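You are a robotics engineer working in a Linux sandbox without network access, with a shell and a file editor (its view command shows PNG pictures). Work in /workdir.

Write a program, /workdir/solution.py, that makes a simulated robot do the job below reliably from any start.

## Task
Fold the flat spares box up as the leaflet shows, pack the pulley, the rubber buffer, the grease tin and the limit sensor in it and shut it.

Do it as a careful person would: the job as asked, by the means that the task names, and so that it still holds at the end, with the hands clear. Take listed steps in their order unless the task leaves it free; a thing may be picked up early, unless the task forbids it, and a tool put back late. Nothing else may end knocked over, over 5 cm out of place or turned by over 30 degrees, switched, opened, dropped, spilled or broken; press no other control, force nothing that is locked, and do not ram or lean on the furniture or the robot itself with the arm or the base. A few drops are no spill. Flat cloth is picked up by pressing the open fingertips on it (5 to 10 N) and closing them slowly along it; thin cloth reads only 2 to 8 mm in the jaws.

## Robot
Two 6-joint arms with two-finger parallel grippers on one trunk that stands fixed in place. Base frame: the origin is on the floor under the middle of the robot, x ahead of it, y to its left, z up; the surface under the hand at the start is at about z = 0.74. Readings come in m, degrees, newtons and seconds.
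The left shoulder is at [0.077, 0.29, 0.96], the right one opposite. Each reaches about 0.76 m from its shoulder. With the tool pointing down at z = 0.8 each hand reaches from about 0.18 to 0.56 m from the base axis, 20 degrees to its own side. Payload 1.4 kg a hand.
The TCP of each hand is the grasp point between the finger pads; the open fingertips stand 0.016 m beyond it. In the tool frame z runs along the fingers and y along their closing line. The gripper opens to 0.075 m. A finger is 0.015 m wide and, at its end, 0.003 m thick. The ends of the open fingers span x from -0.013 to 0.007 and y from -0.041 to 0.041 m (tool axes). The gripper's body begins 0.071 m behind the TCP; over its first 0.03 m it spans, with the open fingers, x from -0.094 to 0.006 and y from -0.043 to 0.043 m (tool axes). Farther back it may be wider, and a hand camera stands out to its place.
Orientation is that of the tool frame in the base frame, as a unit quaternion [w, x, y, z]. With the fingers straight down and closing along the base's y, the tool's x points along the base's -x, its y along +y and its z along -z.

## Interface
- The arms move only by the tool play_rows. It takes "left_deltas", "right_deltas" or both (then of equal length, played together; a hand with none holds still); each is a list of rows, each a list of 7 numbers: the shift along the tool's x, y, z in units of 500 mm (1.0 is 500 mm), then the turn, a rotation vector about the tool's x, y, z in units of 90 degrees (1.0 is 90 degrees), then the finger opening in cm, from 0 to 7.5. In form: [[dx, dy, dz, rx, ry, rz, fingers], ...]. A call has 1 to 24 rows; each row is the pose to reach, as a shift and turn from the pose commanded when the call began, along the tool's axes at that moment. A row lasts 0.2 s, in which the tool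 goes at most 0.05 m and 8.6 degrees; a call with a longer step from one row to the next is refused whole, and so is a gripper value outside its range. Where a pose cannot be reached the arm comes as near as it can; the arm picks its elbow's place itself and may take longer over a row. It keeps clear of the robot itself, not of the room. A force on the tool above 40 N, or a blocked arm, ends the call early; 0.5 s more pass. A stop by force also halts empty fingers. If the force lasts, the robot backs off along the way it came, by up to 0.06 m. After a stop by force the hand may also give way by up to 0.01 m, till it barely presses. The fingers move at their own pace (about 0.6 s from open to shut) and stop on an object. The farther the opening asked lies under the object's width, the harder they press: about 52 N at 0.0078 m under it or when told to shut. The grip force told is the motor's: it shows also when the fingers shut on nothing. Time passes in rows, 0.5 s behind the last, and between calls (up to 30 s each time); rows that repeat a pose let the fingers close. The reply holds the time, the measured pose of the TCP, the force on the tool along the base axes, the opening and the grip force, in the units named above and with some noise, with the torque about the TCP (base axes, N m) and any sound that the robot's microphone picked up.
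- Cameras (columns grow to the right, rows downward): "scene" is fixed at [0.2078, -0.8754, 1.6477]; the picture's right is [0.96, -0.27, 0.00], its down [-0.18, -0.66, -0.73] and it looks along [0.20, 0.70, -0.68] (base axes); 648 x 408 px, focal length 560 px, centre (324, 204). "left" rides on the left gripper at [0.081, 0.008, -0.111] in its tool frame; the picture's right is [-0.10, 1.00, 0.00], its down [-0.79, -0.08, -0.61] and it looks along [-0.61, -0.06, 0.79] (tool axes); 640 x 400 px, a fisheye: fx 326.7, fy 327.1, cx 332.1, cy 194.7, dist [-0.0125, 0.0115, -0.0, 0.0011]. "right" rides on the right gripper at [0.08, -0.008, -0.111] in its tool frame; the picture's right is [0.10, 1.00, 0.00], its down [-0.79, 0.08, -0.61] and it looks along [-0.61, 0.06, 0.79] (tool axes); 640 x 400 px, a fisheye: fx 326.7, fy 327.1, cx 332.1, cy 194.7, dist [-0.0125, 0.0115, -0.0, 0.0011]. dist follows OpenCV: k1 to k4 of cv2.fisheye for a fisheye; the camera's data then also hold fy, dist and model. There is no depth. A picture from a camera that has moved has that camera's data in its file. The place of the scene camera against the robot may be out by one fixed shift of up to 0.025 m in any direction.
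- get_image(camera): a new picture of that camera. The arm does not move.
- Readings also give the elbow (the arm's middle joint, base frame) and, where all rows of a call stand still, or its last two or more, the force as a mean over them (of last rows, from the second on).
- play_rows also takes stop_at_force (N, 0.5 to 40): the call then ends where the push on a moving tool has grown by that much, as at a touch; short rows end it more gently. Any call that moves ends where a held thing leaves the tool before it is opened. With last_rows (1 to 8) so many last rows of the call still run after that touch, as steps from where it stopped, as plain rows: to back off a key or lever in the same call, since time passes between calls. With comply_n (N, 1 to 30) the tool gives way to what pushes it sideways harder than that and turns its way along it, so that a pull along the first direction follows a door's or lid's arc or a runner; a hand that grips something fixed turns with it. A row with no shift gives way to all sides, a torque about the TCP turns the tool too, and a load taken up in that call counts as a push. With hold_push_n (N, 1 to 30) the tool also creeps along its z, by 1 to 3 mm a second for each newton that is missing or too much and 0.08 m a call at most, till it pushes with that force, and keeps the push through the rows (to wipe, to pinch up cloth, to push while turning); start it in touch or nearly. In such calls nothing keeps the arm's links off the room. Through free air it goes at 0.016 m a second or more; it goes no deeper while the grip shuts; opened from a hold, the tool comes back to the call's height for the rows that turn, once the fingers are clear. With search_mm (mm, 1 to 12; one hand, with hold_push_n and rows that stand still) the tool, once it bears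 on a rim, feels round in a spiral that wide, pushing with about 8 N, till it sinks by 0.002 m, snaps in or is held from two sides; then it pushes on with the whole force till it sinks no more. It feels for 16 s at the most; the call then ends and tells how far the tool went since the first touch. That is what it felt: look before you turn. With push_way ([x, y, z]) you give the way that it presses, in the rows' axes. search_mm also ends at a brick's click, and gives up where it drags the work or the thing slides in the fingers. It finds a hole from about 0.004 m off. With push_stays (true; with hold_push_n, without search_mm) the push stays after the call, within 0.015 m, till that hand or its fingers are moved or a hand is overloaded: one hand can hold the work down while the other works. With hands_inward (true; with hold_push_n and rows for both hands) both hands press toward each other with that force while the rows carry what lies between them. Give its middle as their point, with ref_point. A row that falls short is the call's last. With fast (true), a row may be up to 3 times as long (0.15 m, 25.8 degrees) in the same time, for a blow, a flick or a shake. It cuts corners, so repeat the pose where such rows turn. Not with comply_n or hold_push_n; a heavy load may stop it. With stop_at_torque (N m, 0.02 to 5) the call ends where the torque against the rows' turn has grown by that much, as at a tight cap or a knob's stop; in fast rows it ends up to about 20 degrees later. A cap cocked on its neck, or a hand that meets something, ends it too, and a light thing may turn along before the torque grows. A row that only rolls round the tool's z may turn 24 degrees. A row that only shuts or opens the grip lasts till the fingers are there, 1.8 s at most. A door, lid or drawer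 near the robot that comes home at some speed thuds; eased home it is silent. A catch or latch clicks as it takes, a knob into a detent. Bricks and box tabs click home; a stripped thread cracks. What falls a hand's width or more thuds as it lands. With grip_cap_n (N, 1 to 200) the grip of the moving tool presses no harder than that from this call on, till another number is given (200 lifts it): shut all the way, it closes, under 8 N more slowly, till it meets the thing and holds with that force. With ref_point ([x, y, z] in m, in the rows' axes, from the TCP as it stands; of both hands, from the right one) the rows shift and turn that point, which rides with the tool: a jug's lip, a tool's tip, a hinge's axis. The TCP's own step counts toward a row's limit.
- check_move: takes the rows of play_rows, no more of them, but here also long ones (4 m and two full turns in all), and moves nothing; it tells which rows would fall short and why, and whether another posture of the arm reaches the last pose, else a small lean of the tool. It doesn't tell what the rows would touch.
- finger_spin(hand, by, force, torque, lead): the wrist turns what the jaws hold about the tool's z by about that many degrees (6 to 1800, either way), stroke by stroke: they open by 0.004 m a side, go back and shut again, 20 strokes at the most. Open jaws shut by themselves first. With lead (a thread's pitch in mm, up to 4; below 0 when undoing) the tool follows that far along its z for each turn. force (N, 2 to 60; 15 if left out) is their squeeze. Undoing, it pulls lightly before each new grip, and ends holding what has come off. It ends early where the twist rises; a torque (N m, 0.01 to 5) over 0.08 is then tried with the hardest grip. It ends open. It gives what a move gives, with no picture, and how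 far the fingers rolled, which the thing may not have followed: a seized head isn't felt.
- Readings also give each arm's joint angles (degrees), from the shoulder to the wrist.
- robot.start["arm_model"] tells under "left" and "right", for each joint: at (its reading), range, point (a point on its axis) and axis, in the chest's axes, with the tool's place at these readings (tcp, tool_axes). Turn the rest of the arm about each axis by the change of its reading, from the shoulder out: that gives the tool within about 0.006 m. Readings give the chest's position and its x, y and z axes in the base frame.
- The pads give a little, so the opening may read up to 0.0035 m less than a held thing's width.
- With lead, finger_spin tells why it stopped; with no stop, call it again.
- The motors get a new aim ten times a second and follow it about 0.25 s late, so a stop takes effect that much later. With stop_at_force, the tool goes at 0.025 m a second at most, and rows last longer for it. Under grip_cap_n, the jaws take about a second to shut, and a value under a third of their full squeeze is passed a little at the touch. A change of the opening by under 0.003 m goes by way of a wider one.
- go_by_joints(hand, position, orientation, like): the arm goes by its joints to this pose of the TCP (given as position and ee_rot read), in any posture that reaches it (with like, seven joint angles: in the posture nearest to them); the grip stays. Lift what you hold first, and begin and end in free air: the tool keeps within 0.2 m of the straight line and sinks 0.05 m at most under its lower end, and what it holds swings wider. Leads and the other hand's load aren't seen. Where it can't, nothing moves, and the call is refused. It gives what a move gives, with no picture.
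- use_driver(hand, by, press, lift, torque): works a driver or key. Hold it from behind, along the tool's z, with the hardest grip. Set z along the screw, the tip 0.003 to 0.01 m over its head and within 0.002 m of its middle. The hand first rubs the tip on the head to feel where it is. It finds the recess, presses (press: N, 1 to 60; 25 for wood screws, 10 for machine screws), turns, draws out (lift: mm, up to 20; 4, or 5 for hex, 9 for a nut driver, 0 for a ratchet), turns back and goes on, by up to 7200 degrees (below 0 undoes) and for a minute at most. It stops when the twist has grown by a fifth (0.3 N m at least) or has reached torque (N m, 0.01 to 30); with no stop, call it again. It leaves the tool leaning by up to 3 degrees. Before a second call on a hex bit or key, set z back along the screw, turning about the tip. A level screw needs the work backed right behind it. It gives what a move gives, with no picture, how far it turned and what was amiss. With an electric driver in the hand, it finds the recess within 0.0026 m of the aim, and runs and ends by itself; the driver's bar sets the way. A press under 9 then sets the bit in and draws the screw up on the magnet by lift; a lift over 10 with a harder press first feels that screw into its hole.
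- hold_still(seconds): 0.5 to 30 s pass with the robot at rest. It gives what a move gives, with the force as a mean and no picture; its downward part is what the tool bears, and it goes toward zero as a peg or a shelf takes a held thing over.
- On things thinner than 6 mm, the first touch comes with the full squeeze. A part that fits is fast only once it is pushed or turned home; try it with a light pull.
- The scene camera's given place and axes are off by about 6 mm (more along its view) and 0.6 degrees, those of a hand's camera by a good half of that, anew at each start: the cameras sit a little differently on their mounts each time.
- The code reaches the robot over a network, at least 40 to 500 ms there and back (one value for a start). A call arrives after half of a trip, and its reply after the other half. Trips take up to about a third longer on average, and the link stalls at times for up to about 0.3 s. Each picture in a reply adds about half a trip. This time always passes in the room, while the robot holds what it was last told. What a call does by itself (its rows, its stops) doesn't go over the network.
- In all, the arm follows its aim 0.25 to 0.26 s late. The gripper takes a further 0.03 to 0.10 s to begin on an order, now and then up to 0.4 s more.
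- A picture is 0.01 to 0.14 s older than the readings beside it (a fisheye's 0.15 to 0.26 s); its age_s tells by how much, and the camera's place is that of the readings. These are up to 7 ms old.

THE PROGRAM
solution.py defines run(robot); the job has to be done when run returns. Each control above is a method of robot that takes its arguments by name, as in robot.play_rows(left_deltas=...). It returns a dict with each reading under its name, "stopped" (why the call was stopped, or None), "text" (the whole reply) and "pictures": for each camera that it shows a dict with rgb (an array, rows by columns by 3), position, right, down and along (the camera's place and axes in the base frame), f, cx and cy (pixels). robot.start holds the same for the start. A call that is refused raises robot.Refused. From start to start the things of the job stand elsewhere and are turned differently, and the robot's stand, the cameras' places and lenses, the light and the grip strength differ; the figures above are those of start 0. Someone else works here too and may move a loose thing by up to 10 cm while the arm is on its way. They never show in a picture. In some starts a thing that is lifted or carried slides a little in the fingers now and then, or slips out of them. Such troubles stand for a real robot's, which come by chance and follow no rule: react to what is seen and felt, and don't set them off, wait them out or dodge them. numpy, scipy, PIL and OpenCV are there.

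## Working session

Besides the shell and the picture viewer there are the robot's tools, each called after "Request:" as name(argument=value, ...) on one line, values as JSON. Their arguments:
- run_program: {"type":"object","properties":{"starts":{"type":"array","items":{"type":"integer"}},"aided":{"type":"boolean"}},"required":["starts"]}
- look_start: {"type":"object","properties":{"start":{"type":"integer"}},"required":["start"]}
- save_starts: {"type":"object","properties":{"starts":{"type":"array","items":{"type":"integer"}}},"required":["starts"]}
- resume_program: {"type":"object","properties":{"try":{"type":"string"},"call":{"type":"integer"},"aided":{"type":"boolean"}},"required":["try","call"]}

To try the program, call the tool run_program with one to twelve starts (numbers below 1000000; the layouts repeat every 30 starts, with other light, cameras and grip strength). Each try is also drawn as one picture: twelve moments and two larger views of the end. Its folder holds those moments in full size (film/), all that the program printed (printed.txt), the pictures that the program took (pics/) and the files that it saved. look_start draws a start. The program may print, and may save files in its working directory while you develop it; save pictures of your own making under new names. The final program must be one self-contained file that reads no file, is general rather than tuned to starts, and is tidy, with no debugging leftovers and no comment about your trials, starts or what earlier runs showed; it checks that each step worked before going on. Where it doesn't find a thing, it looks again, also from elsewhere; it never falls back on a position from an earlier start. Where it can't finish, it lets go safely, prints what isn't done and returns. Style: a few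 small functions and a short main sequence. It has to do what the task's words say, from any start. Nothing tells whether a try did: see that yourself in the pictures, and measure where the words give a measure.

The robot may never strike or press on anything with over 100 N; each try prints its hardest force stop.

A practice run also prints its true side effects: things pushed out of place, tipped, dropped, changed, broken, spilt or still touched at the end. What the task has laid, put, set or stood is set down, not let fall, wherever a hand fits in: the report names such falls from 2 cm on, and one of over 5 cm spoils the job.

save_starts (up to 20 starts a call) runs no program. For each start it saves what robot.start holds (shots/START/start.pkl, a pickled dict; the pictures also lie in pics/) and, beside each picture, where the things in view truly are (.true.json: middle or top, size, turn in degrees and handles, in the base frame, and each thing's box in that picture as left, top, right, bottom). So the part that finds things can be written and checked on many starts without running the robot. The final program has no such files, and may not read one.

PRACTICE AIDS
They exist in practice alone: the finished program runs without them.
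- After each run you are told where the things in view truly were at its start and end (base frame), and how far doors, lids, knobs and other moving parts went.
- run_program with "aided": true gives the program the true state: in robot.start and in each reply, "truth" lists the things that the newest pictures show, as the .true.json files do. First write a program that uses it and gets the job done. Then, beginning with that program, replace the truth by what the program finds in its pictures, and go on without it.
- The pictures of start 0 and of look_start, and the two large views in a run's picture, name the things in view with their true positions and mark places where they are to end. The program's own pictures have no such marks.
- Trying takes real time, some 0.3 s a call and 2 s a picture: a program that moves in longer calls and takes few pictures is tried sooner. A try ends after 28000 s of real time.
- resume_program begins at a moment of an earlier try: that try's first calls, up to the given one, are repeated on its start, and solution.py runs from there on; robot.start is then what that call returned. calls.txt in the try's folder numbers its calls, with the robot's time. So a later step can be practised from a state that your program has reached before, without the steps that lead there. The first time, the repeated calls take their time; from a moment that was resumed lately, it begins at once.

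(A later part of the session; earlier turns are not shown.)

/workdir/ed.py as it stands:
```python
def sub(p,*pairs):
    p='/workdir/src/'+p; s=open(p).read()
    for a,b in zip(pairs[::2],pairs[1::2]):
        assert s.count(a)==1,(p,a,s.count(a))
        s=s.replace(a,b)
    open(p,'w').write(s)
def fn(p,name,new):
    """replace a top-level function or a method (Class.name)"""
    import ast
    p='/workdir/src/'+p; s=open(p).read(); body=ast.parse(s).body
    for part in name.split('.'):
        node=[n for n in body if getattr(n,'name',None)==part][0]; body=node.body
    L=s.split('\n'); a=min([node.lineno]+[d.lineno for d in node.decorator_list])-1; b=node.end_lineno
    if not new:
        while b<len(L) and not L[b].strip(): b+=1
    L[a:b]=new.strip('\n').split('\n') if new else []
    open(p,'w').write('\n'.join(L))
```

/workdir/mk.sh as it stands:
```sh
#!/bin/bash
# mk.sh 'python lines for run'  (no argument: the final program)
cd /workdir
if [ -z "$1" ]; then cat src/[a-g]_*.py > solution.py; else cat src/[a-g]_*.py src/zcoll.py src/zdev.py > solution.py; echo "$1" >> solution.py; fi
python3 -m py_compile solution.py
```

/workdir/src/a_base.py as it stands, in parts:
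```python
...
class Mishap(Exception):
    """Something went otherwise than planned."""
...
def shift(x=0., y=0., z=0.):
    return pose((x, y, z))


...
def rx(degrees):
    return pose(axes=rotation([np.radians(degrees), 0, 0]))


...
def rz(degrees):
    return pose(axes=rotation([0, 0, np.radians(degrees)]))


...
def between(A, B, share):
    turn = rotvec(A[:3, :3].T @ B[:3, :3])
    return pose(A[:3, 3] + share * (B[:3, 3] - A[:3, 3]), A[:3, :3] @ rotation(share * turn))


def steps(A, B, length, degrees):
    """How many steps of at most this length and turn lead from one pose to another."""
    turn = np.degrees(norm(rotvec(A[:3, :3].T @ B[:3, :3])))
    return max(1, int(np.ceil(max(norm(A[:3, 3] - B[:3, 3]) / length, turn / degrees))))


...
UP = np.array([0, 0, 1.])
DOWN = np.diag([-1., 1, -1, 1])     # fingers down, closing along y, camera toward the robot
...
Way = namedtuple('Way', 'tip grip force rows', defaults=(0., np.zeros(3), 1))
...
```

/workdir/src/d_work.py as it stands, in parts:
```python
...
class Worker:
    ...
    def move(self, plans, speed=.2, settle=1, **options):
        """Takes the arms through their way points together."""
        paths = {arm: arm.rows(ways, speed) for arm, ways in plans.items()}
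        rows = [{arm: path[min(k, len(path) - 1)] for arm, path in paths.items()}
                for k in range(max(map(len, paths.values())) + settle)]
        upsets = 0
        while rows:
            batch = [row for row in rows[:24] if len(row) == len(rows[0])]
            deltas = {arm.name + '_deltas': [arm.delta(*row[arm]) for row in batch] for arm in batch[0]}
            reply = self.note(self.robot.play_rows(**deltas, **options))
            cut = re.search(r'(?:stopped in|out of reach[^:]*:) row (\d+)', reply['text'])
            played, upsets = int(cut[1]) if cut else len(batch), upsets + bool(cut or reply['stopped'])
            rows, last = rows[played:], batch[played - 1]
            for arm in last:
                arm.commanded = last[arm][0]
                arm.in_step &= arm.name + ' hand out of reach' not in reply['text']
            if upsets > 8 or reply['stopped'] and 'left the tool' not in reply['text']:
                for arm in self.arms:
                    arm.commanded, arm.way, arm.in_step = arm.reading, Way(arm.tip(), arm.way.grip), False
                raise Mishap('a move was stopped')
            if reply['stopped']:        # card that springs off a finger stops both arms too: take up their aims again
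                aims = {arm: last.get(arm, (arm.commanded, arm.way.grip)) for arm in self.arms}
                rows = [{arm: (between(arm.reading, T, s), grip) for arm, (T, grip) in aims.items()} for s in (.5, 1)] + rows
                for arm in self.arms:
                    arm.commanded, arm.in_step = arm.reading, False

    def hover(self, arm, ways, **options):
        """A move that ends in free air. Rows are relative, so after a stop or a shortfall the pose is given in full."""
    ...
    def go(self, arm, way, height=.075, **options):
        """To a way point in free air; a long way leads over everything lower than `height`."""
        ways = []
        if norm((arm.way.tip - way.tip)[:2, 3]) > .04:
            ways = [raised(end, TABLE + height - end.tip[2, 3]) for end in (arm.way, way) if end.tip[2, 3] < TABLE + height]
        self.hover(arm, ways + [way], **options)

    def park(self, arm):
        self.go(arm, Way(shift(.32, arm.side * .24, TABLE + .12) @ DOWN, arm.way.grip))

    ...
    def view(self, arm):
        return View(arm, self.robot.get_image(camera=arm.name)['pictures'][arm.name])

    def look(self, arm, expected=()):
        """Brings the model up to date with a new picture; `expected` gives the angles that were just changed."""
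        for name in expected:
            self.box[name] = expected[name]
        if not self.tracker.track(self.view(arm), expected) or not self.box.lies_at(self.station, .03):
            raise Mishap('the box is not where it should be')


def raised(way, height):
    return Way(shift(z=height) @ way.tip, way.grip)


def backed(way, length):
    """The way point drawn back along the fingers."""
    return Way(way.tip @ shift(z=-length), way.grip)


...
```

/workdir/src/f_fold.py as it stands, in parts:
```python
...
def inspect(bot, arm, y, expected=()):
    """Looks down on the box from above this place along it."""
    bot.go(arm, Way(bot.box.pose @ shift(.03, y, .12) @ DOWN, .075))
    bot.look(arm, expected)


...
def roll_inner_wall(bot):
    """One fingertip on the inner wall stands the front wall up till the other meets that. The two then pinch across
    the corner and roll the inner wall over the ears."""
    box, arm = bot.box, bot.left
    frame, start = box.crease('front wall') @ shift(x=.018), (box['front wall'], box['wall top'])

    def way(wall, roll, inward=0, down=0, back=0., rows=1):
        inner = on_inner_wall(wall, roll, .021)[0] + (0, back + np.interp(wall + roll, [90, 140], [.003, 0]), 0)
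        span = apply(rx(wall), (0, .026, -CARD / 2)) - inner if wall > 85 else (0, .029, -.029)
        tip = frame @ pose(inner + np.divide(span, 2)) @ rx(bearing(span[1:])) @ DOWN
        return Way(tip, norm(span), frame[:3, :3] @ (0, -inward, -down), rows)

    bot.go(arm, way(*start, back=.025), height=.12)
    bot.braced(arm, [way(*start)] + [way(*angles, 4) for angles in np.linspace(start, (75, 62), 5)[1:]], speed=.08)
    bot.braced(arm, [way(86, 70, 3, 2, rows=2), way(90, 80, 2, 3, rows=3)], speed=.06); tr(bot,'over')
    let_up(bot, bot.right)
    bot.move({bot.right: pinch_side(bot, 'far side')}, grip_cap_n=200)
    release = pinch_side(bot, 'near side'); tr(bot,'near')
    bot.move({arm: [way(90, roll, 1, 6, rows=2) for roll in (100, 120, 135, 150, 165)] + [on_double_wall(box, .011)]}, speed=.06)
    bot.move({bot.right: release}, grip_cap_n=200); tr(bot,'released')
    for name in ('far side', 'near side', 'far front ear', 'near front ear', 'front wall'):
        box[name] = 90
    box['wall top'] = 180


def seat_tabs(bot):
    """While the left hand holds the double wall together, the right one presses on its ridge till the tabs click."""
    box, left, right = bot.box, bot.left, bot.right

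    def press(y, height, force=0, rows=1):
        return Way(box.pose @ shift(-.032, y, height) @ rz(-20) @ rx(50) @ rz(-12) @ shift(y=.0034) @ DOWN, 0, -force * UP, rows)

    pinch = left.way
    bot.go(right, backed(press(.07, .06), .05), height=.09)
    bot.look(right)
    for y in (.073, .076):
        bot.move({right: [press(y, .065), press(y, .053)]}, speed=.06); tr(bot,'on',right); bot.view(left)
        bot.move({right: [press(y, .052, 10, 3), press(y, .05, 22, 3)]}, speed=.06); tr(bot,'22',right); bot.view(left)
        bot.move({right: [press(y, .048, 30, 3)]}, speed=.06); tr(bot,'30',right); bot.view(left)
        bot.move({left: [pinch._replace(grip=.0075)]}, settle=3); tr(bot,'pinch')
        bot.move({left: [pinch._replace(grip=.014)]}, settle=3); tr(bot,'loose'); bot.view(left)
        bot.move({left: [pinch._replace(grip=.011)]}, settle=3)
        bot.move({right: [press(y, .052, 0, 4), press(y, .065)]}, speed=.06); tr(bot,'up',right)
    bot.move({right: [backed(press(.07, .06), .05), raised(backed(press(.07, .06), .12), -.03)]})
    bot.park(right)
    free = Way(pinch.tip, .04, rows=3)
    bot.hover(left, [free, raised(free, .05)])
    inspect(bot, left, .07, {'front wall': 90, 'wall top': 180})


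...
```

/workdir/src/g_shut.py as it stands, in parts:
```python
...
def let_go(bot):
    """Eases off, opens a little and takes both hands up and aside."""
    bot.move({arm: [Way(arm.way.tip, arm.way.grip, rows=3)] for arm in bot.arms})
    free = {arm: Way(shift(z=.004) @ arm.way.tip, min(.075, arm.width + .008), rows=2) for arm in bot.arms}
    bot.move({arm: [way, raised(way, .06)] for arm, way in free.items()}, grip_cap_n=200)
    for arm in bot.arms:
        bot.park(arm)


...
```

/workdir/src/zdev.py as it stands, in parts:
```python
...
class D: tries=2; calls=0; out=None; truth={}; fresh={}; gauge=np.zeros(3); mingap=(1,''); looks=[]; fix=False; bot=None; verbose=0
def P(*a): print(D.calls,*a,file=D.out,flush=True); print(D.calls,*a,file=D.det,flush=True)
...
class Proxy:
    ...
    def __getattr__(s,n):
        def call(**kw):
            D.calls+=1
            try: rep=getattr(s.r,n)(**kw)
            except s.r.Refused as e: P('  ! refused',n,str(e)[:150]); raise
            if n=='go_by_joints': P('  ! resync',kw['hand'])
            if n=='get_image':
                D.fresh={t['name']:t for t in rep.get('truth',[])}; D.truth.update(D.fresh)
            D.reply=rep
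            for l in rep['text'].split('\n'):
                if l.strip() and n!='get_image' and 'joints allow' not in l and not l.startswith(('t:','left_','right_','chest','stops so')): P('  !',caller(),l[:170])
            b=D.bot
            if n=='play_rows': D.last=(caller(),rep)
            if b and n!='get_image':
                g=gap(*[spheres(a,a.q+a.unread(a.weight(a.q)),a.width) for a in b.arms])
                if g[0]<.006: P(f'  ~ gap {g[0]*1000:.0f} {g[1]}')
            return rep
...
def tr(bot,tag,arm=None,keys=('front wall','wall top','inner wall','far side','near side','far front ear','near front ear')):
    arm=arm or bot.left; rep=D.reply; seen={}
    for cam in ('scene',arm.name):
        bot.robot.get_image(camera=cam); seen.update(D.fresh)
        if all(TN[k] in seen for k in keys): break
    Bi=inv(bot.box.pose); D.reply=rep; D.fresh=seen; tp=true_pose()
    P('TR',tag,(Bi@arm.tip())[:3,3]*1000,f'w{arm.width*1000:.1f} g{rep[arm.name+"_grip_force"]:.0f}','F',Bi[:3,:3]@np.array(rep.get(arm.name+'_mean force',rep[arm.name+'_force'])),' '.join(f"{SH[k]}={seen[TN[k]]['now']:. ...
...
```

Request:
resume_program(try="068_start7", call=109, aided=true)

```text
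start 7: the program ran to its end; ended at 304 s after 34 calls; force stops 0; side effects: spares box front is still touched; spares box inner is still touched; picture: runs/077_start7/film.png
truly, at the start (base frame, m): flat spares box middle [0.352, 0.1, 0.741], turned 174.0 degrees; pulley middle [0.607, 0.163, 0.749], turned -166.0 degrees; flat spares box inside top [0.352, 0.099, 0.743], turned 174.0 degrees; rubber buffer middle [0.526, 0.173, 0.749], turned -25.0 degrees; grease tin middle [0.549, -0.06, 0.749], turned 99.0 degrees; limit sensor middle [0.546, -0.153, 0.748], turned -179.0 degrees; flat spares box front wall middle [0.362, 0.2, 0.741], turned to -0.0 degrees (shut 90.0, open 0.0); flat spares box wall top middle [0.365, 0.227, 0.741], turned to -0.0 degrees (shut 90.0, open 0.0); flat spares box inner wall middle [0.367, 0.253, 0.741], turned to 0.0 degrees (shut 90.0, open 0.0); flat spares box left front ear middle [0.457, 0.193, 0.741], turned to -0.0 degrees (shut 90.0, open 0.0); flat spares box right front ear middle [0.268, 0.212, 0.741], turned to -0.0 degrees (shut 90.0, open 0.0); flat spares box left side middle [0.446, 0.091, 0.741], turned to -0.0 degrees (shut 90.0, open 0.0); flat spares box right side middle [0.257, 0.11, 0.741], turned to -0.0 degrees (shut 90.0, open 0.0); white guide roller middle [0.375, 0.39, 0.746], turned -90.0 degrees; white guide roller middle [0.45, 0.39, 0.746], turned -90.0 degrees; flat spares box back wall middle [0.342, 0.0, 0.741], turned to -0.0 degrees (shut 90.0, open 0.0)
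truly, at the end (base frame, m): flat spares box middle [0.305, 0.181, 0.813], turned -179.0 degrees; pulley middle [0.607, 0.163, 0.749], turned -166.0 degrees; flat spares box inside top [0.304, 0.179, 0.814], turned -179.0 degrees; rubber buffer middle [0.526, 0.173, 0.749], turned -25.0 degrees; grease tin middle [0.549, -0.06, 0.749], turned 99.0 degrees; limit sensor middle [0.546, -0.153, 0.748], turned -179.0 degrees; flat spares box wall top middle [0.29, 0.243, 0.877], turned to 38.9 degrees (shut 90.0, open 0.0); flat spares box inner wall middle [0.295, 0.234, 0.857], turned to 112.4 degrees (shut 90.0, open 0.0); flat spares box front wall middle [0.295, 0.251, 0.853], turned to 88.5 degrees (shut 90.0, open 0.0); flat spares box left front ear middle [0.338, 0.247, 0.861], turned to 89.5 degrees (shut 90.0, open 0.0); flat spares box right front ear middle [0.253, 0.246, 0.844], turned to 89.5 degrees (shut 90.0, open 0.0); flat spares box left side middle [0.371, 0.177, 0.85], turned to 87.6 degrees (shut 90.0, open 0.0); flat spares box right side middle [0.229, 0.174, 0.82], turned to 87.7 degrees (shut 90.0, open 0.0); flat spares box left back ear middle [0.35, 0.099, 0.828], turned to 77.8 degrees (shut 90.0, open 0.0); flat spares box right back ear middle [0.258, 0.095, 0.808], turned to 71.1 degrees (shut 90.0, open 0.0); flat spares box back wall middle [0.311, 0.083, 0.79], turned to 1.1 degrees (shut 90.0, open 0.0)
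truly, parts that move: flat spares box front wall turns from 90 (shut) to 0 (open) degrees: -0 at the start, -0 to 90.5 on the way, 88.5 at the end; flat spares box wall top turns from 90 (shut) to 0 (open) degrees: -0 at the start, -0 to 54.8 on the way, 38.9 at the end; flat spares box inner wall turns from 90 (shut) to 0 (open) degrees: 0 at the start, 0 to 123.1 on the way, 112.4 at the end; flat spares box left front ear turns from 90 (shut) to 0 (open) degrees: -0 at the start, -0 to 97.9 on the way, 89.5 at the end; flat spares box right front ear turns from 90 (shut) to 0 (open) degrees: -0 at the start, -0 to 102.2 on the way, 89.5 at the end; flat spares box left side turns from 90 (shut) to 0 (open) degrees: -0 at the start, -0 to 91.4 on the way, 87.6 at the end; flat spares box right side turns from 90 (shut) to 0 (open) degrees: -0 at the start, -0 to 92 on the way, 87.7 at the end; flat spares box back wall turns from 90 (shut) to 0 (open) degrees: -0 at the start, -0.3 to 1.2 on the way, 1.1 at the end
```

```bash
cd /workdir; ./show.sh 77 'resync|drag|push_ear|FIX|left the tool' | sed 's/; /\n/g' | tail -n +6; python3 - <<'E'
import glob,cv2,numpy as np
f=sorted(glob.glob('/workdir/runs/077_start7/pics/*_left.png'))[-9:-1]; print([x[-12:] for x in f])
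im=[cv2.resize(cv2.convertScaleAbs(cv2.imread(x),alpha=1.8)[90:290,230:430],None,fx=1.6,fy=1.6,interpolation=cv2.INTER_CUBIC) for x in f]
cv2.imwrite('/workdir/v/a.png',np.vstack([np.hstack(im[:4]),np.hstack(im[4:])]))
E
```

```text
135 TR released [17 72 19] w11.3 g5 F [-8 4 4] front=90 top=54 inner=121 FS=88 NS=88 FFE=90 NFE=90 [-2 2 1]
137 ! refused play_rows row 1 steps farther than a row can
nothing moved
137 MISHAP row 1 steps farther than a row can
nothing moved
137 UNFINISHED row 1 steps farther than a row can
nothing moved
['139_left.png', '141_left.png']Traceback (most recent call last):
  File "<stdin>", line 4, in <module>
    return _nx.concatenate(arrs, 1, dtype=dtype, casting=casting)
           ~~~~~~~~~~~~~~~^^^^^^^^^^^^^^^^^^^^^^^^^^^^^^^^^^^^^^^
ValueError: need at least one array to concatenate
```

View /workdir/v/a.png

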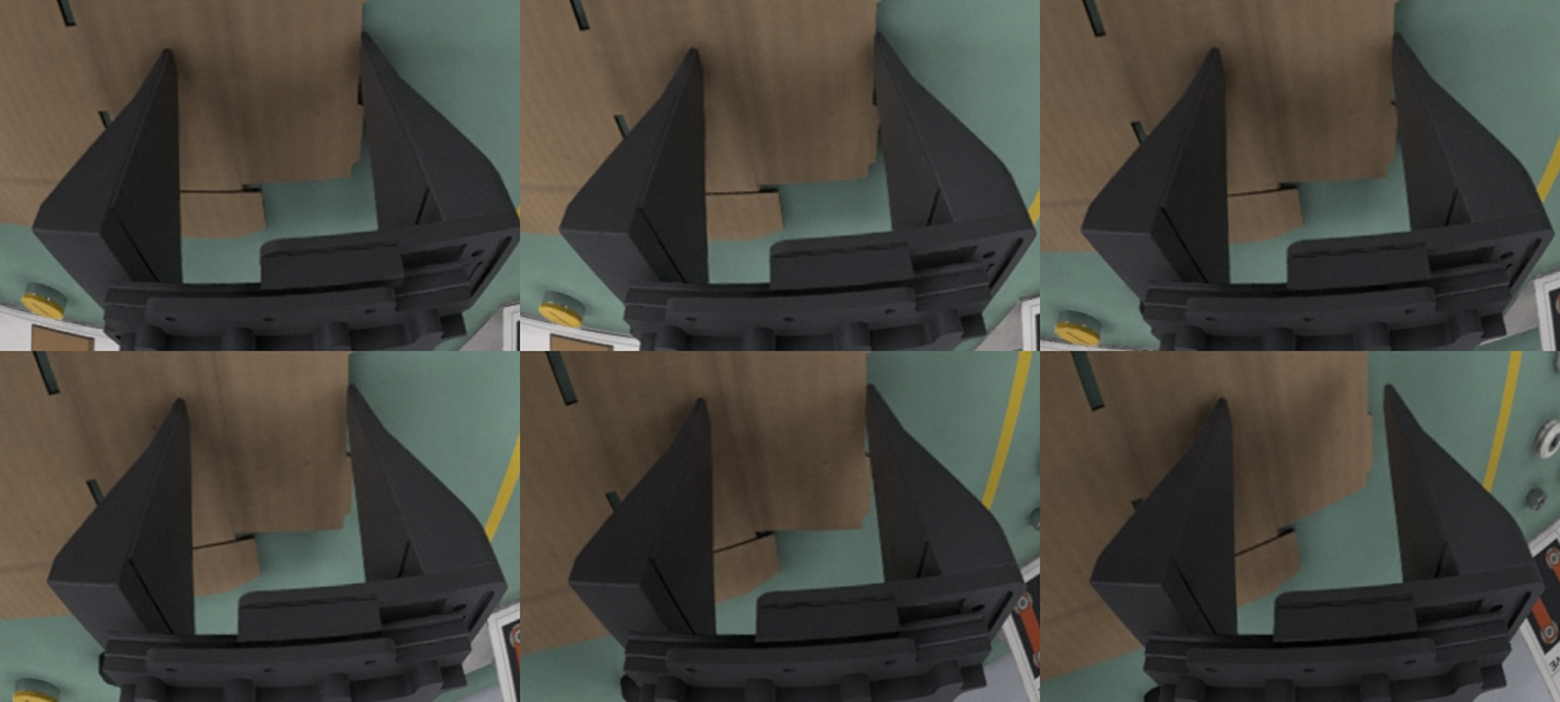

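```bash
cd /workdir; grep -n "left the tool\|refused" runs/077_start7/out.txt | tail -3 | cut -c1-200; cat > /tmp/e1.py <<'E'
from ed import *
sub('d_work.py',"""                rows = [{arm: (between(arm.reading, T, s), grip) for arm, (T, grip) in aims.items()} for s in (.5, 1)] + rows
""","""                count = max(2, *(steps(arm.reading, T, .048, 8.4) for arm, (T, _) in aims.items()))
                rows = [{arm: (between(arm.reading, T, (k + 1) / count), grip) for arm, (T, grip) in aims.items()}
                        for k in range(count)] + rows
""")
sub('g_shut.py',"min(.075, arm.width + .008), rows=2)","np.clip(arm.width + .008, .04, .075), rows=3)","Eases off, opens a little and","Eases off, opens and")
E
python3 /tmp/e1.py; ./mk.sh 'def run(robot): D.fix=True; D.tries=1; dev(robot,steps=[fold_front],resume=(68,"fold_ears"))'
```

```text
7:132   ! roll_inner_wall stopped in row 1 (left hand): the held thing left the tool; the commanded pose is now the measured one
9:136   ! seat_tabs stopped in row 5 (left hand): the held thing left the tool; the commanded pose is now the measured one
10:137   ! refused play_rows row 1 steps farther than a row can; nothing moved
```

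Request:
resume_program(try="068_start7", call=109, aided=true)

```text
start 7: the program ran to its end; ended at 367 s after 84 calls; force stops 0; side effects: none; picture: runs/078_start7/film.png
truly, at the start (base frame, m): flat spares box middle [0.352, 0.1, 0.741], turned 174.0 degrees; pulley middle [0.607, 0.163, 0.749], turned -166.0 degrees; flat spares box inside top [0.352, 0.099, 0.743], turned 174.0 degrees; rubber buffer middle [0.526, 0.173, 0.749], turned -25.0 degrees; grease tin middle [0.549, -0.06, 0.749], turned 99.0 degrees; limit sensor middle [0.546, -0.153, 0.748], turned -179.0 degrees; flat spares box front wall middle [0.362, 0.2, 0.741], turned to -0.0 degrees (shut 90.0, open 0.0); flat spares box wall top middle [0.365, 0.227, 0.741], turned to -0.0 degrees (shut 90.0, open 0.0); flat spares box inner wall middle [0.367, 0.253, 0.741], turned to 0.0 degrees (shut 90.0, open 0.0); flat spares box left front ear middle [0.457, 0.193, 0.741], turned to -0.0 degrees (shut 90.0, open 0.0); flat spares box right front ear middle [0.268, 0.212, 0.741], turned to -0.0 degrees (shut 90.0, open 0.0); flat spares box left side middle [0.446, 0.091, 0.741], turned to -0.0 degrees (shut 90.0, open 0.0); flat spares box right side middle [0.257, 0.11, 0.741], turned to -0.0 degrees (shut 90.0, open 0.0); white guide roller middle [0.375, 0.39, 0.746], turned -90.0 degrees; white guide roller middle [0.45, 0.39, 0.746], turned -90.0 degrees; flat spares box back wall middle [0.342, 0.0, 0.741], turned to -0.0 degrees (shut 90.0, open 0.0)
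truly, at the end (base frame, m): flat spares box middle [0.348, 0.045, 0.741], turned 177.0 degrees; pulley middle [0.607, 0.163, 0.749], turned -166.0 degrees; flat spares box inside top [0.348, 0.043, 0.743], turned 177.0 degrees; rubber buffer middle [0.526, 0.173, 0.749], turned -25.0 degrees; limit sensor middle [0.546, -0.153, 0.748], turned -179.0 degrees; flat spares box lid flap middle [0.333, -0.24, 0.742], turned to 0.4 degrees (shut 90.0, open 0.0); flat spares box wall top middle [0.352, 0.118, 0.789], turned to 82.8 degrees (shut 90.0, open 0.0); flat spares box lid middle [0.338, -0.15, 0.742], turned to -0.1 degrees (shut 90.0, open 0.0); flat spares box front wall middle [0.352, 0.122, 0.765], turned to 89.4 degrees (shut 90.0, open 0.0); flat spares box inner wall middle [0.352, 0.114, 0.766], turned to 96.3 degrees (shut 90.0, open 0.0); flat spares box right lid wing middle [0.253, -0.149, 0.742], turned to 0.3 degrees (shut 90.0, open 0.0); flat spares box left front ear middle [0.394, 0.116, 0.766], turned to 89.6 degrees (shut 90.0, open 0.0); flat spares box left lid wing middle [0.423, -0.158, 0.742], turned to 0.3 degrees (shut 90.0, open 0.0); white guide roller middle [0.375, 0.39, 0.746], turned -90.0 degrees; flat spares box right side middle [0.277, 0.049, 0.765], turned to 91.5 degrees (shut 90.0, open 0.0); flat spares box back wall middle [0.343, -0.055, 0.742], turned to 0.1 degrees (shut 90.0, open 0.0)
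truly, parts that move: flat spares box front wall turns from 90 (shut) to 0 (open) degrees: -0 at the start, -0 to 90.7 on the way, 89.4 at the end; flat spares box wall top turns from 90 (shut) to 0 (open) degrees: -0 at the start, -0 to 86.1 on the way, 82.8 at the end; flat spares box inner wall turns from 90 (shut) to 0 (open) degrees: 0 at the start, 0 to 123.6 on the way, 96.3 at the end; flat spares box left front ear turns from 90 (shut) to 0 (open) degrees: -0 at the start, -0 to 96.1 on the way, 89.6 at the end; flat spares box right front ear turns from 90 (shut) to 0 (open) degrees: -0 at the start, -0 to 100.9 on the way, 89.6 at the end; flat spares box left side turns from 90 (shut) to 0 (open) degrees: -0 at the start, -0 to 91.5 on the way, 89 at the end; flat spares box right side turns from 90 (shut) to 0 (open) degrees: -0 at the start, -0 to 91.9 on the way, 91.5 at the end; flat spares box back wall turns from 90 (shut) to 0 (open) degrees: -0 at the start, -1.6 to 0.3 on the way, 0.1 at the end
```

```bash
cd /workdir; ./show.sh 78 'resync|drag|push_ear|FIX' | sed 's/; /\n/g' | tail -n +6; rm v/a.png; python3 - <<'E'
import glob,cv2,numpy as np
f=sorted(glob.glob('/workdir/runs/078_start7/pics/*_left.png'))[-9:-1]; print([x[-12:] for x in f])
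im=[cv2.resize(cv2.convertScaleAbs(cv2.imread(x),alpha=1.8)[40:240,230:430],None,fx=1.6,fy=1.6,interpolation=cv2.INTER_CUBIC) for x in f]
cv2.imwrite('/workdir/v/a.png',np.vstack([np.hstack(im[:4]),np.hstack(im[4:])]))
E
```

```text
the commanded pose is now the measured one
131 TR near [16 62 43] w40.0 g1 F [2 1 1] front=83 top=16 inner=75 FS=82 NS=92 FFE=88 NFE=89 [-5 -4 -0]
133 ! roll_inner_wall stopped in row 5 (left hand): the held thing left the tool
the commanded pose is now the measured one
135 TR released [14 71 20] w11.6 g2 F [-4 1 8] front=90 top=53 inner=121 FS=88 NS=88 FFE=90 NFE=90 [-4 1 1]
138 seat_tabs top=180(54+120)
140 TR on [-34 75 55] w0.0 g40 F [-3 -5 7] front=90 top=54 inner=120 FS=88 NS=88 FFE=90 NFE=90 [-5 -1 -1]
144 TR 22 [-31 75 48] w0.0 g40 F [-4 -1 20] front=90 top=65 inner=114 FS=88 NS=88 NFE=90 [-5 0 -1]
148 TR 30 [-31 73 41] w0.0 g40 F [-5 -6 23] front=90 top=80 inner=100 FS=89 NS=89 NFE=90 [-4 2 -2]
152 TR pinch [18 73 17] w9.3 g19 F [1 2 4] front=90 top=81 inner=100 FS=89 NS=89 NFE=90 [-3 3 -2]
155 TR loose [17 74 18] w14.1 g0 F [0 0 0] front=89 top=84 inner=96 FS=89 NS=89 NFE=90 [-2 4 -2]
160 TR up [-27 74 65] w0.0 g40 F [1 2 -6] front=89 top=85 inner=94 FS=89 NS=89 NFE=90 [-1 4 -2]
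163 TR on [-31 76 52] w0.0 g40 F [-0 -2 4] front=89 top=85 inner=94 FS=89 NS=89 NFE=90 [-1 4 -2]
167 TR 22 [-33 50 11] w0.0 g40 F [-1 -0 8] front=89 top=85 inner=94 FS=89 NS=89 NFE=90 [-2 5 -3]
171 TR 30 [-32 48 7] w0.0 g40 F [-3 -4 28] front=89 top=85 inner=94 FS=89 NS=91 NFE=90 [-2 5 -3]
175 TR pinch [17 75 17] w8.9 g30 F [-4 2 -0] front=90 top=84 inner=96 FS=89 NS=92 [-1 5 -3]
178 TR loose [17 75 16] w13.9 g0 F [-0 0 0] front=89 top=83 inner=96 FS=89 NS=92 [-1 5 -3]
183 TR up [-28 78 66] w0.0 g40 F [1 -0 -6] front=90 top=83 inner=96 FS=89 NS=92 [-1 5 -3]
189 inspect front=91(89) top=180(83+96)
189 == SAVE fold_front [352 44 -3] cpu 3
189 DONE
['187_left.png', '188_left.png', '196_left.png', '200_left.png', '204_left.png', '207_left.png', '210_left.png', '211_left.png']
```

View /workdir/v/a.png

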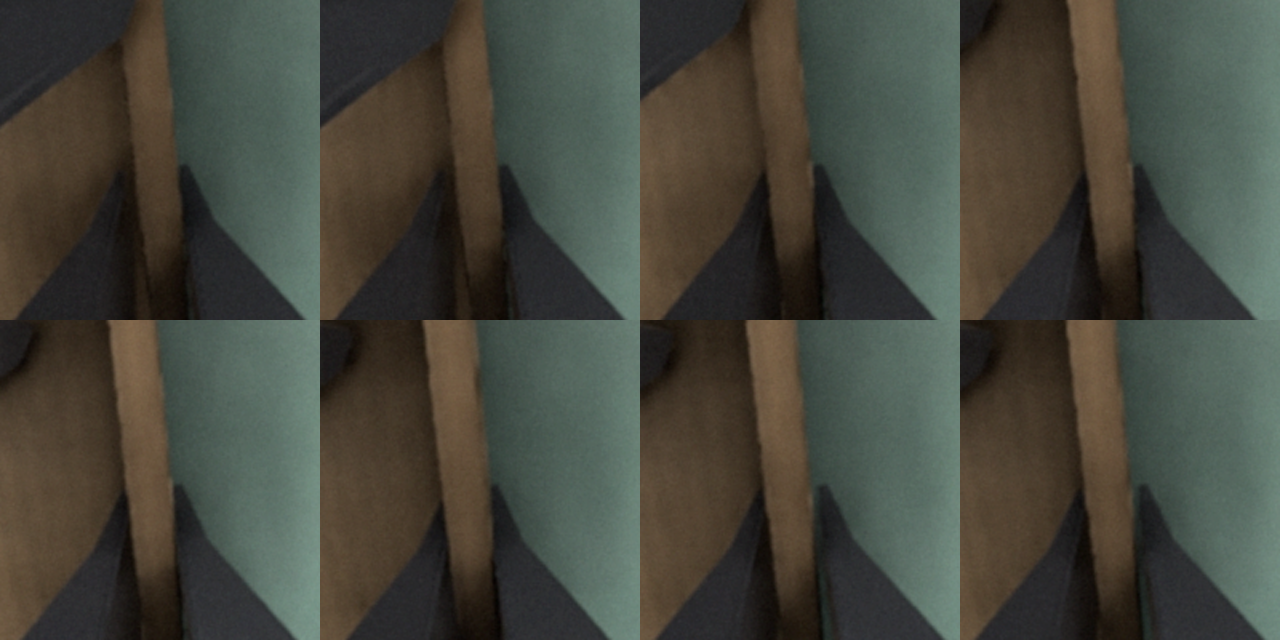

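```bash
cd /workdir; grep -n -i "heard\|click" runs/078_start7/{out,det,printed,calls}.txt | head; grep -h -B3 -A6 "heard: click" runs/062_start7/out.txt runs/06[0-9]*/out.txt | cut -c1-200 | head -24; grep -l "heard" runs/*/*.txt; grep -h "seat_tabs" runs/078_start7/det.txt | cut -c1-260 | head -12
```

```text
143 TR off [4 62 82] w29.5 g0 F [-0 -0 -4] front=90 top=78 inner=101 FS=89 NS=91 FFE=90 NFE=90 [-1 -1 -1]
145   ! resync right
147   ! resync left
148   ! roll_inner_wall heard: click, click
149 TR seat6 [-5 70 50] w0.0 g40 F [-3 3 12] front=90 top=82 inner=97 FS=89 NS=90 FFE=90 NFE=90 [-1 -1 -1]
151 TR seat14 [-6 69 49] w0.0 g39 F [-2 3 18] front=90 top=89 inner=90 FS=89 NS=90 FFE=90 NFE=90 [-1 -1 -1]
153 TR seat22 [-8 71 47] w0.0 g40 F [-0 0 26] front=90 top=90 inner=89 FS=89 NS=90 FFE=90 NFE=90 [-1 -1 -1]
155 TR end [-2 69 100] w0.0 g40 F [2 -2 -3] front=89 top=90 inner=89 FS=89 NS=90 FFE=90 NFE=90 [-1 -1 -1]
155 == SAVE roll_inner_wall [356 29 -1] cpu 12
155 DONE
--
143 TR off [4 62 82] w29.5 g0 F [-0 -0 -4] front=90 top=78 inner=101 FS=89 NS=91 FFE=90 NFE=90 [-1 -1 -1]
145   ! resync right
147   ! resync left
148   ! roll_inner_wall heard: click, click
149 TR seat6 [-5 70 50] w0.0 g40 F [-3 3 12] front=90 top=82 inner=97 FS=89 NS=90 FFE=90 NFE=90 [-1 -1 -1]
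151 TR seat14 [-6 69 49] w0.0 g39 F [-2 3 18] front=90 top=89 inner=90 FS=89 NS=90 FFE=90 NFE=90 [-1 -1 -1]
153 TR seat22 [-8 71 47] w0.0 g40 F [-0 0 26] front=90 top=90 inner=89 FS=89 NS=90 FFE=90 NFE=90 [-1 -1 -1]
155 TR end [-2 69 100] w0.0 g40 F [2 -2 -3] front=89 top=90 inner=89 FS=89 NS=90 FFE=90 NFE=90 [-1 -1 -1]
155 == SAVE roll_inner_wall [356 29 -1] cpu 12
155 DONE
runs/031_start26/out.txt
runs/062_start7/det.txt
runs/062_start7/out.txt
136 seat_tabs | l [14 71 20] lag[6 1 -0] w11.6 F[-3 2 7] want[0 0 6] | R [-39 39 93] lag[-5 -3 1] w0.0 F[0 0 2] want[0 0 0]
138 seat_tabs r 0.92 d[1 -3 0] top=180(54+120) e[4 3 -0] 
139 seat_tabs | l [15 69 19] lag[5 -0 1] w11.6 F[-2 1 7] want[0 0 6] | R [-34 75 55] lag[3 -1 1] w0.0 F[-3 -5 7] want[0 0 0]
142 seat_tabs | l [16 72 18] lag[5 -4 1] w11.6 F[2 -1 4] want[0 0 6] | R [-31 75 48] lag[-2 -8 -7] w0.0 F[-4 -1 20] want[0 0 22]
146 seat_tabs | l [17 73 18] lag[4 -4 2] w11.6 F[2 0 4] want[0 0 6] | R [-31 73 41] lag[-3 -9 -6] w0.0 F[-5 -6 23] want[0 0 30]
150 seat_tabs | L [18 73 17] lag[3 -4 3] w9.3 F[1 2 4] want[0 0 6] | r [-30 72 40] lag[-5 -8 -6] w0.0 F[-6 -7 25] want[0 0 30]
153 seat_tabs | L [17 74 18] lag[3 -5 2] w14.1 F[0 0 0] want[0 0 6] | r [-30 73 40] lag[-5 -9 -5] w0.0 F[-5 -3 23] want[0 0 30]
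157 seat_tabs | L [18 74 18] lag[3 -6 2] w11.2 F[-6 4 2] want[0 0 6] | r [-29 72 39] lag[-6 -8 -5] w0.0 F[-5 -2 23] want[0 0 30]
158 seat_tabs | l [18 74 18] lag[3 -5 2] w11.1 F[-6 4 2] want[0 0 6] | R [-27 74 65] lag[-3 1 2] w0.0 F[1 2 -6] want[0 0 0]
161 seat_tabs | l [18 74 18] lag[3 -5 2] w11.1 F[-4 3 1] want[0 0 6] | R [-31 76 52] lag[0 2 3] w0.0 F[-0 -2 4] want[0 0 0]
165 seat_tabs | l [18 75 18] lag[2 -6 2] w11.1 F[1 1 0] want[0 0 6] | R [-33 50 11] lag[-1 20 31] w0.0 F[-1 -0 8] want[0 0 22]
169 seat_tabs | l [18 75 18] lag[2 -6 2] w11.2 F[0 -0 1] want[0 0 6] | R [-32 48 7] lag[-3 19 30] w0.0 F[-3 -4 28] want[0 0 30]
```

```bash
cd /workdir; cat > /tmp/e1.py <<'E'
from ed import *
sub('zdev.py',"""            D.reply=rep
""","""            D.reply=rep
            if n=='get_image' and 'heard' in rep['text']: P('  ! picture',[l for l in rep['text'].split('\\n') if 'heard' in l])
""")
fn('f_fold.py','seat_tabs','''
def press_ridge(bot):
    """While the left hand holds the double wall together, the right one presses its ridge down till the tabs catch."""
    box, arm, pinch = bot.box, bot.right, bot.left.way

    def way(height, force=0, rows=1):
        tip = box.pose @ shift(-.032, .076, height) @ rz(-20) @ rx(50) @ rz(-12) @ shift(y=.0034) @ DOWN
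        return Way(tip, 0, force * np.array([-.1, -.1, -1]), rows)

    bot.go(arm, backed(way(.06), .05), height=.09)
    bot.look(arm)
    bot.move({arm: [way(.065), way(.053)]}, speed=.06); tr(bot,'on',arm); bot.view(bot.left)
    bot.move({arm: [way(.052, 10, 3), way(.05, 22, 3), way(.047, 31, 3)]}, speed=.06); tr(bot,'30',arm); bot.view(bot.left)
    bot.move({bot.left: [pinch._replace(grip=grip, rows=4) for grip in (.0075, .015)]}, settle=2); tr(bot,'loose'); bot.view(bot.left)
    bot.move({arm: [way(.052, 0, 4), backed(way(.06), .05), raised(backed(way(.06), .12), -.03)]})
    bot.park(arm)
    free = Way(pinch.tip, .04, rows=3)
    bot.hover(bot.left, [free, raised(free, .05)])
    inspect(bot, bot.left, .07, {'front wall': 90, 'wall top': 180})


def seat_tabs(bot):
    """Presses on the wall's top so that the tabs click home."""
    top = Way(bot.box.pose @ shift(0, .071, .051) @ rz(-90) @ DOWN)
    bot.go(bot.left, raised(top, .025))
    bot.move({bot.left: [top] + [Way(top.tip, 0, -force * UP, 3) for force in (6, 14, 22)]}, speed=.06); tr(bot,'seat')
    bot.hover(bot.left, [top._replace(rows=2), raised(top, .03)])
    inspect(bot, bot.left, .07, {'front wall': 90, 'wall top': 180})
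''')
sub('f_fold.py',"""    seat_tabs(bot)
    if box['front wall'] < 75:
        raise Mishap('the inner wall sprang back')
""","""    press_ridge(bot)
    if box['front wall'] < 75:
        raise Mishap('the inner wall sprang back')
    seat_tabs(bot)
""","; tr(bot,'over')","","; tr(bot,'near')","")
E
python3 /tmp/e1.py; ./mk.sh 'def run(robot): D.fix=True; D.tries=1; dev(robot,resume=(71,"fold_ears"))'
```

```text
(no output)
```

Request:
resume_program(try="071_start17", call=104, aided=true)

```text
start 17: the program ran to its end; ended at 386 s after 120 calls; force stops 1, the hardest at 42 N; side effects: none; picture: runs/079_start17/film.png
truly, at the start (base frame, m): flat spares box middle [0.336, 0.01, 0.741], turned 165.0 degrees; pulley middle [0.525, 0.163, 0.749], turned 140.0 degrees; flat spares box inside top [0.336, 0.008, 0.743], turned 165.0 degrees; rubber buffer middle [0.537, 0.037, 0.749], turned 161.0 degrees; grease tin middle [0.576, -0.073, 0.749], turned -169.0 degrees; limit sensor middle [0.563, -0.137, 0.748], turned 100.0 degrees; flat spares box left lid wing middle [0.365, -0.204, 0.741], turned to 0.0 degrees (shut 90.0, open 0.0); flat spares box right front ear middle [0.272, 0.134, 0.741], turned to -0.0 degrees (shut 90.0, open 0.0); flat spares box front wall middle [0.363, 0.107, 0.741], turned to -0.0 degrees (shut 90.0, open 0.0); flat spares box wall top middle [0.37, 0.133, 0.741], turned to -0.0 degrees (shut 90.0, open 0.0); flat spares box lid middle [0.284, -0.178, 0.741], turned to 0.0 degrees (shut 90.0, open 0.0); flat spares box inner wall middle [0.377, 0.158, 0.741], turned to 0.0 degrees (shut 90.0, open 0.0); flat spares box left back ear middle [0.401, -0.111, 0.741], turned to 0.0 degrees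 (shut 90.0, open 0.0); flat spares box right side middle [0.245, 0.035, 0.741], turned to -0.0 degrees (shut 90.0, open 0.0); flat spares box back wall middle [0.31, -0.087, 0.741], turned to -0.0 degrees (shut 90.0, open 0.0); flat spares box lid flap middle [0.26, -0.265, 0.741], turned to 0.0 degrees (shut 90.0, open 0.0)
truly, at the end (base frame, m): flat spares box middle [0.354, 0.117, 0.741], turned -179.0 degrees; pulley middle [0.525, 0.163, 0.749], turned 140.0 degrees; flat spares box inside top [0.354, 0.116, 0.743], turned -179.0 degrees; rubber buffer middle [0.537, 0.037, 0.749], turned 161.0 degrees; limit sensor middle [0.563, -0.137, 0.748], turned 100.0 degrees; flat spares box wall top middle [0.352, 0.191, 0.789], turned to 87.0 degrees (shut 90.0, open 0.0); flat spares box right front ear middle [0.309, 0.19, 0.766], turned to 89.6 degrees (shut 90.0, open 0.0); flat spares box front wall middle [0.352, 0.194, 0.765], turned to 89.4 degrees (shut 90.0, open 0.0); flat spares box inner wall middle [0.352, 0.187, 0.766], turned to 92.1 degrees (shut 90.0, open 0.0); flat spares box left front ear middle [0.395, 0.192, 0.766], turned to 89.6 degrees (shut 90.0, open 0.0); white guide roller middle [0.375, 0.29, 0.746], turned -90.0 degrees; flat spares box lid flap middle [0.361, -0.168, 0.742], turned to 0.7 degrees (shut 90.0, open 0.0); orange bridge bar middle [0.3, 0.33, 0.744], turned 0.0 degrees; flat spares box right side middle [0.282, 0.116, 0.765], turned to 89.1 degrees (shut 90.0, open 0.0); brass spacer middle [0.375, 0.365, 0.746], turned -90.0 degrees; white guide roller middle [0.45, 0.29, 0.746], turned -90.0 degrees
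truly, parts that move: flat spares box left lid wing turns from 90 (shut) to 0 (open) degrees: 0 at the start, 0 to 172 on the way, 92.2 at the end; flat spares box right front ear turns from 90 (shut) to 0 (open) degrees: -0 at the start, -21.9 to 136.4 on the way, 89.6 at the end; flat spares box front wall turns from 90 (shut) to 0 (open) degrees: -0 at the start, -0.1 to 91.6 on the way, 89.4 at the end; flat spares box wall top turns from 90 (shut) to 0 (open) degrees: -0 at the start, -0 to 90.5 on the way, 87 at the end; flat spares box lid turns from 90 (shut) to 0 (open) degrees: 0 at the start, -0.5 to 0.2 on the way, -0 at the end; flat spares box inner wall turns from 90 (shut) to 0 (open) degrees: 0 at the start, 0 to 122.9 on the way, 92.1 at the end; flat spares box left back ear turns from 90 (shut) to 0 (open) degrees: 0 at the start, -10.6 to 142.8 on the way, 72.7 at the end; flat spares box right side turns from 90 (shut) to 0 (open) degrees: -0 at the start, -0 to 144.8 on the way, 89.1 at the end
```

```bash
cd /workdir; ./show.sh 79 'resync|drag|push_ear|left the tool' | sed 's/; /\n/g'
```

```text
== 079_start17
106 raise_front_wall top=13(2+15)
110 raise_front_wall front=26(27) top=50(10+38)
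126 TR released [18 75 16] w9.8 g12 F [-2 0 3] front=91 top=56 inner=122 FS=88 NS=88 FFE=90 NFE=90 [-0 2 -1]
131 press_ridge top=180(53+118)
131 FIX wall top
133 TR on [-30 78 56] w0.0 g39 F [-3 -5 6] front=90 top=54 inner=118 FS=88 NS=88 FFE=90 NFE=90 [3 1 -2]
135 ! press_ridge heard: click, click
137 TR 30 [-34 74 37] w0.0 g39 F [-3 -5 26] front=90 top=86 inner=94 FS=89 NS=89 NFE=90 [2 3 -3]
141 TR loose [17 76 15] w14.8 g1 F [-2 2 2] front=89 top=90 inner=90 FS=89 NS=89 NFE=90 [2 4 -3]
148 inspect front=92(89) top=180(89+90)
152 TR seat [-4 73 46] w0.0 g39 F [3 -2 22] front=90 top=90 inner=90 FS=89 NS=89 [1 -3 -0]
155 inspect front=89(89) top=180(89+90)
155 == SAVE fold_front [363 43 -6] cpu 3
157 slide_box 
162 release_wall 
179 pry FS=81(89) Fwing=3(2) x4.2 h2.6 gap2 N13
187 pry FS=80(89) Fwing=12(11) x1.7 h1.0 gap4 N13
195 sweep Fwing=89(92)
206 pry Nwing=3(2) x8.1 h1.8 gap-0 N17
216 pry Nwing=14(14) x4.5 h1.8 gap0 N13
218 ! sweep stopped in row 5 (right hand): 42N
218 MISHAP a move was stopped
218 UNFINISHED a move was stopped
```

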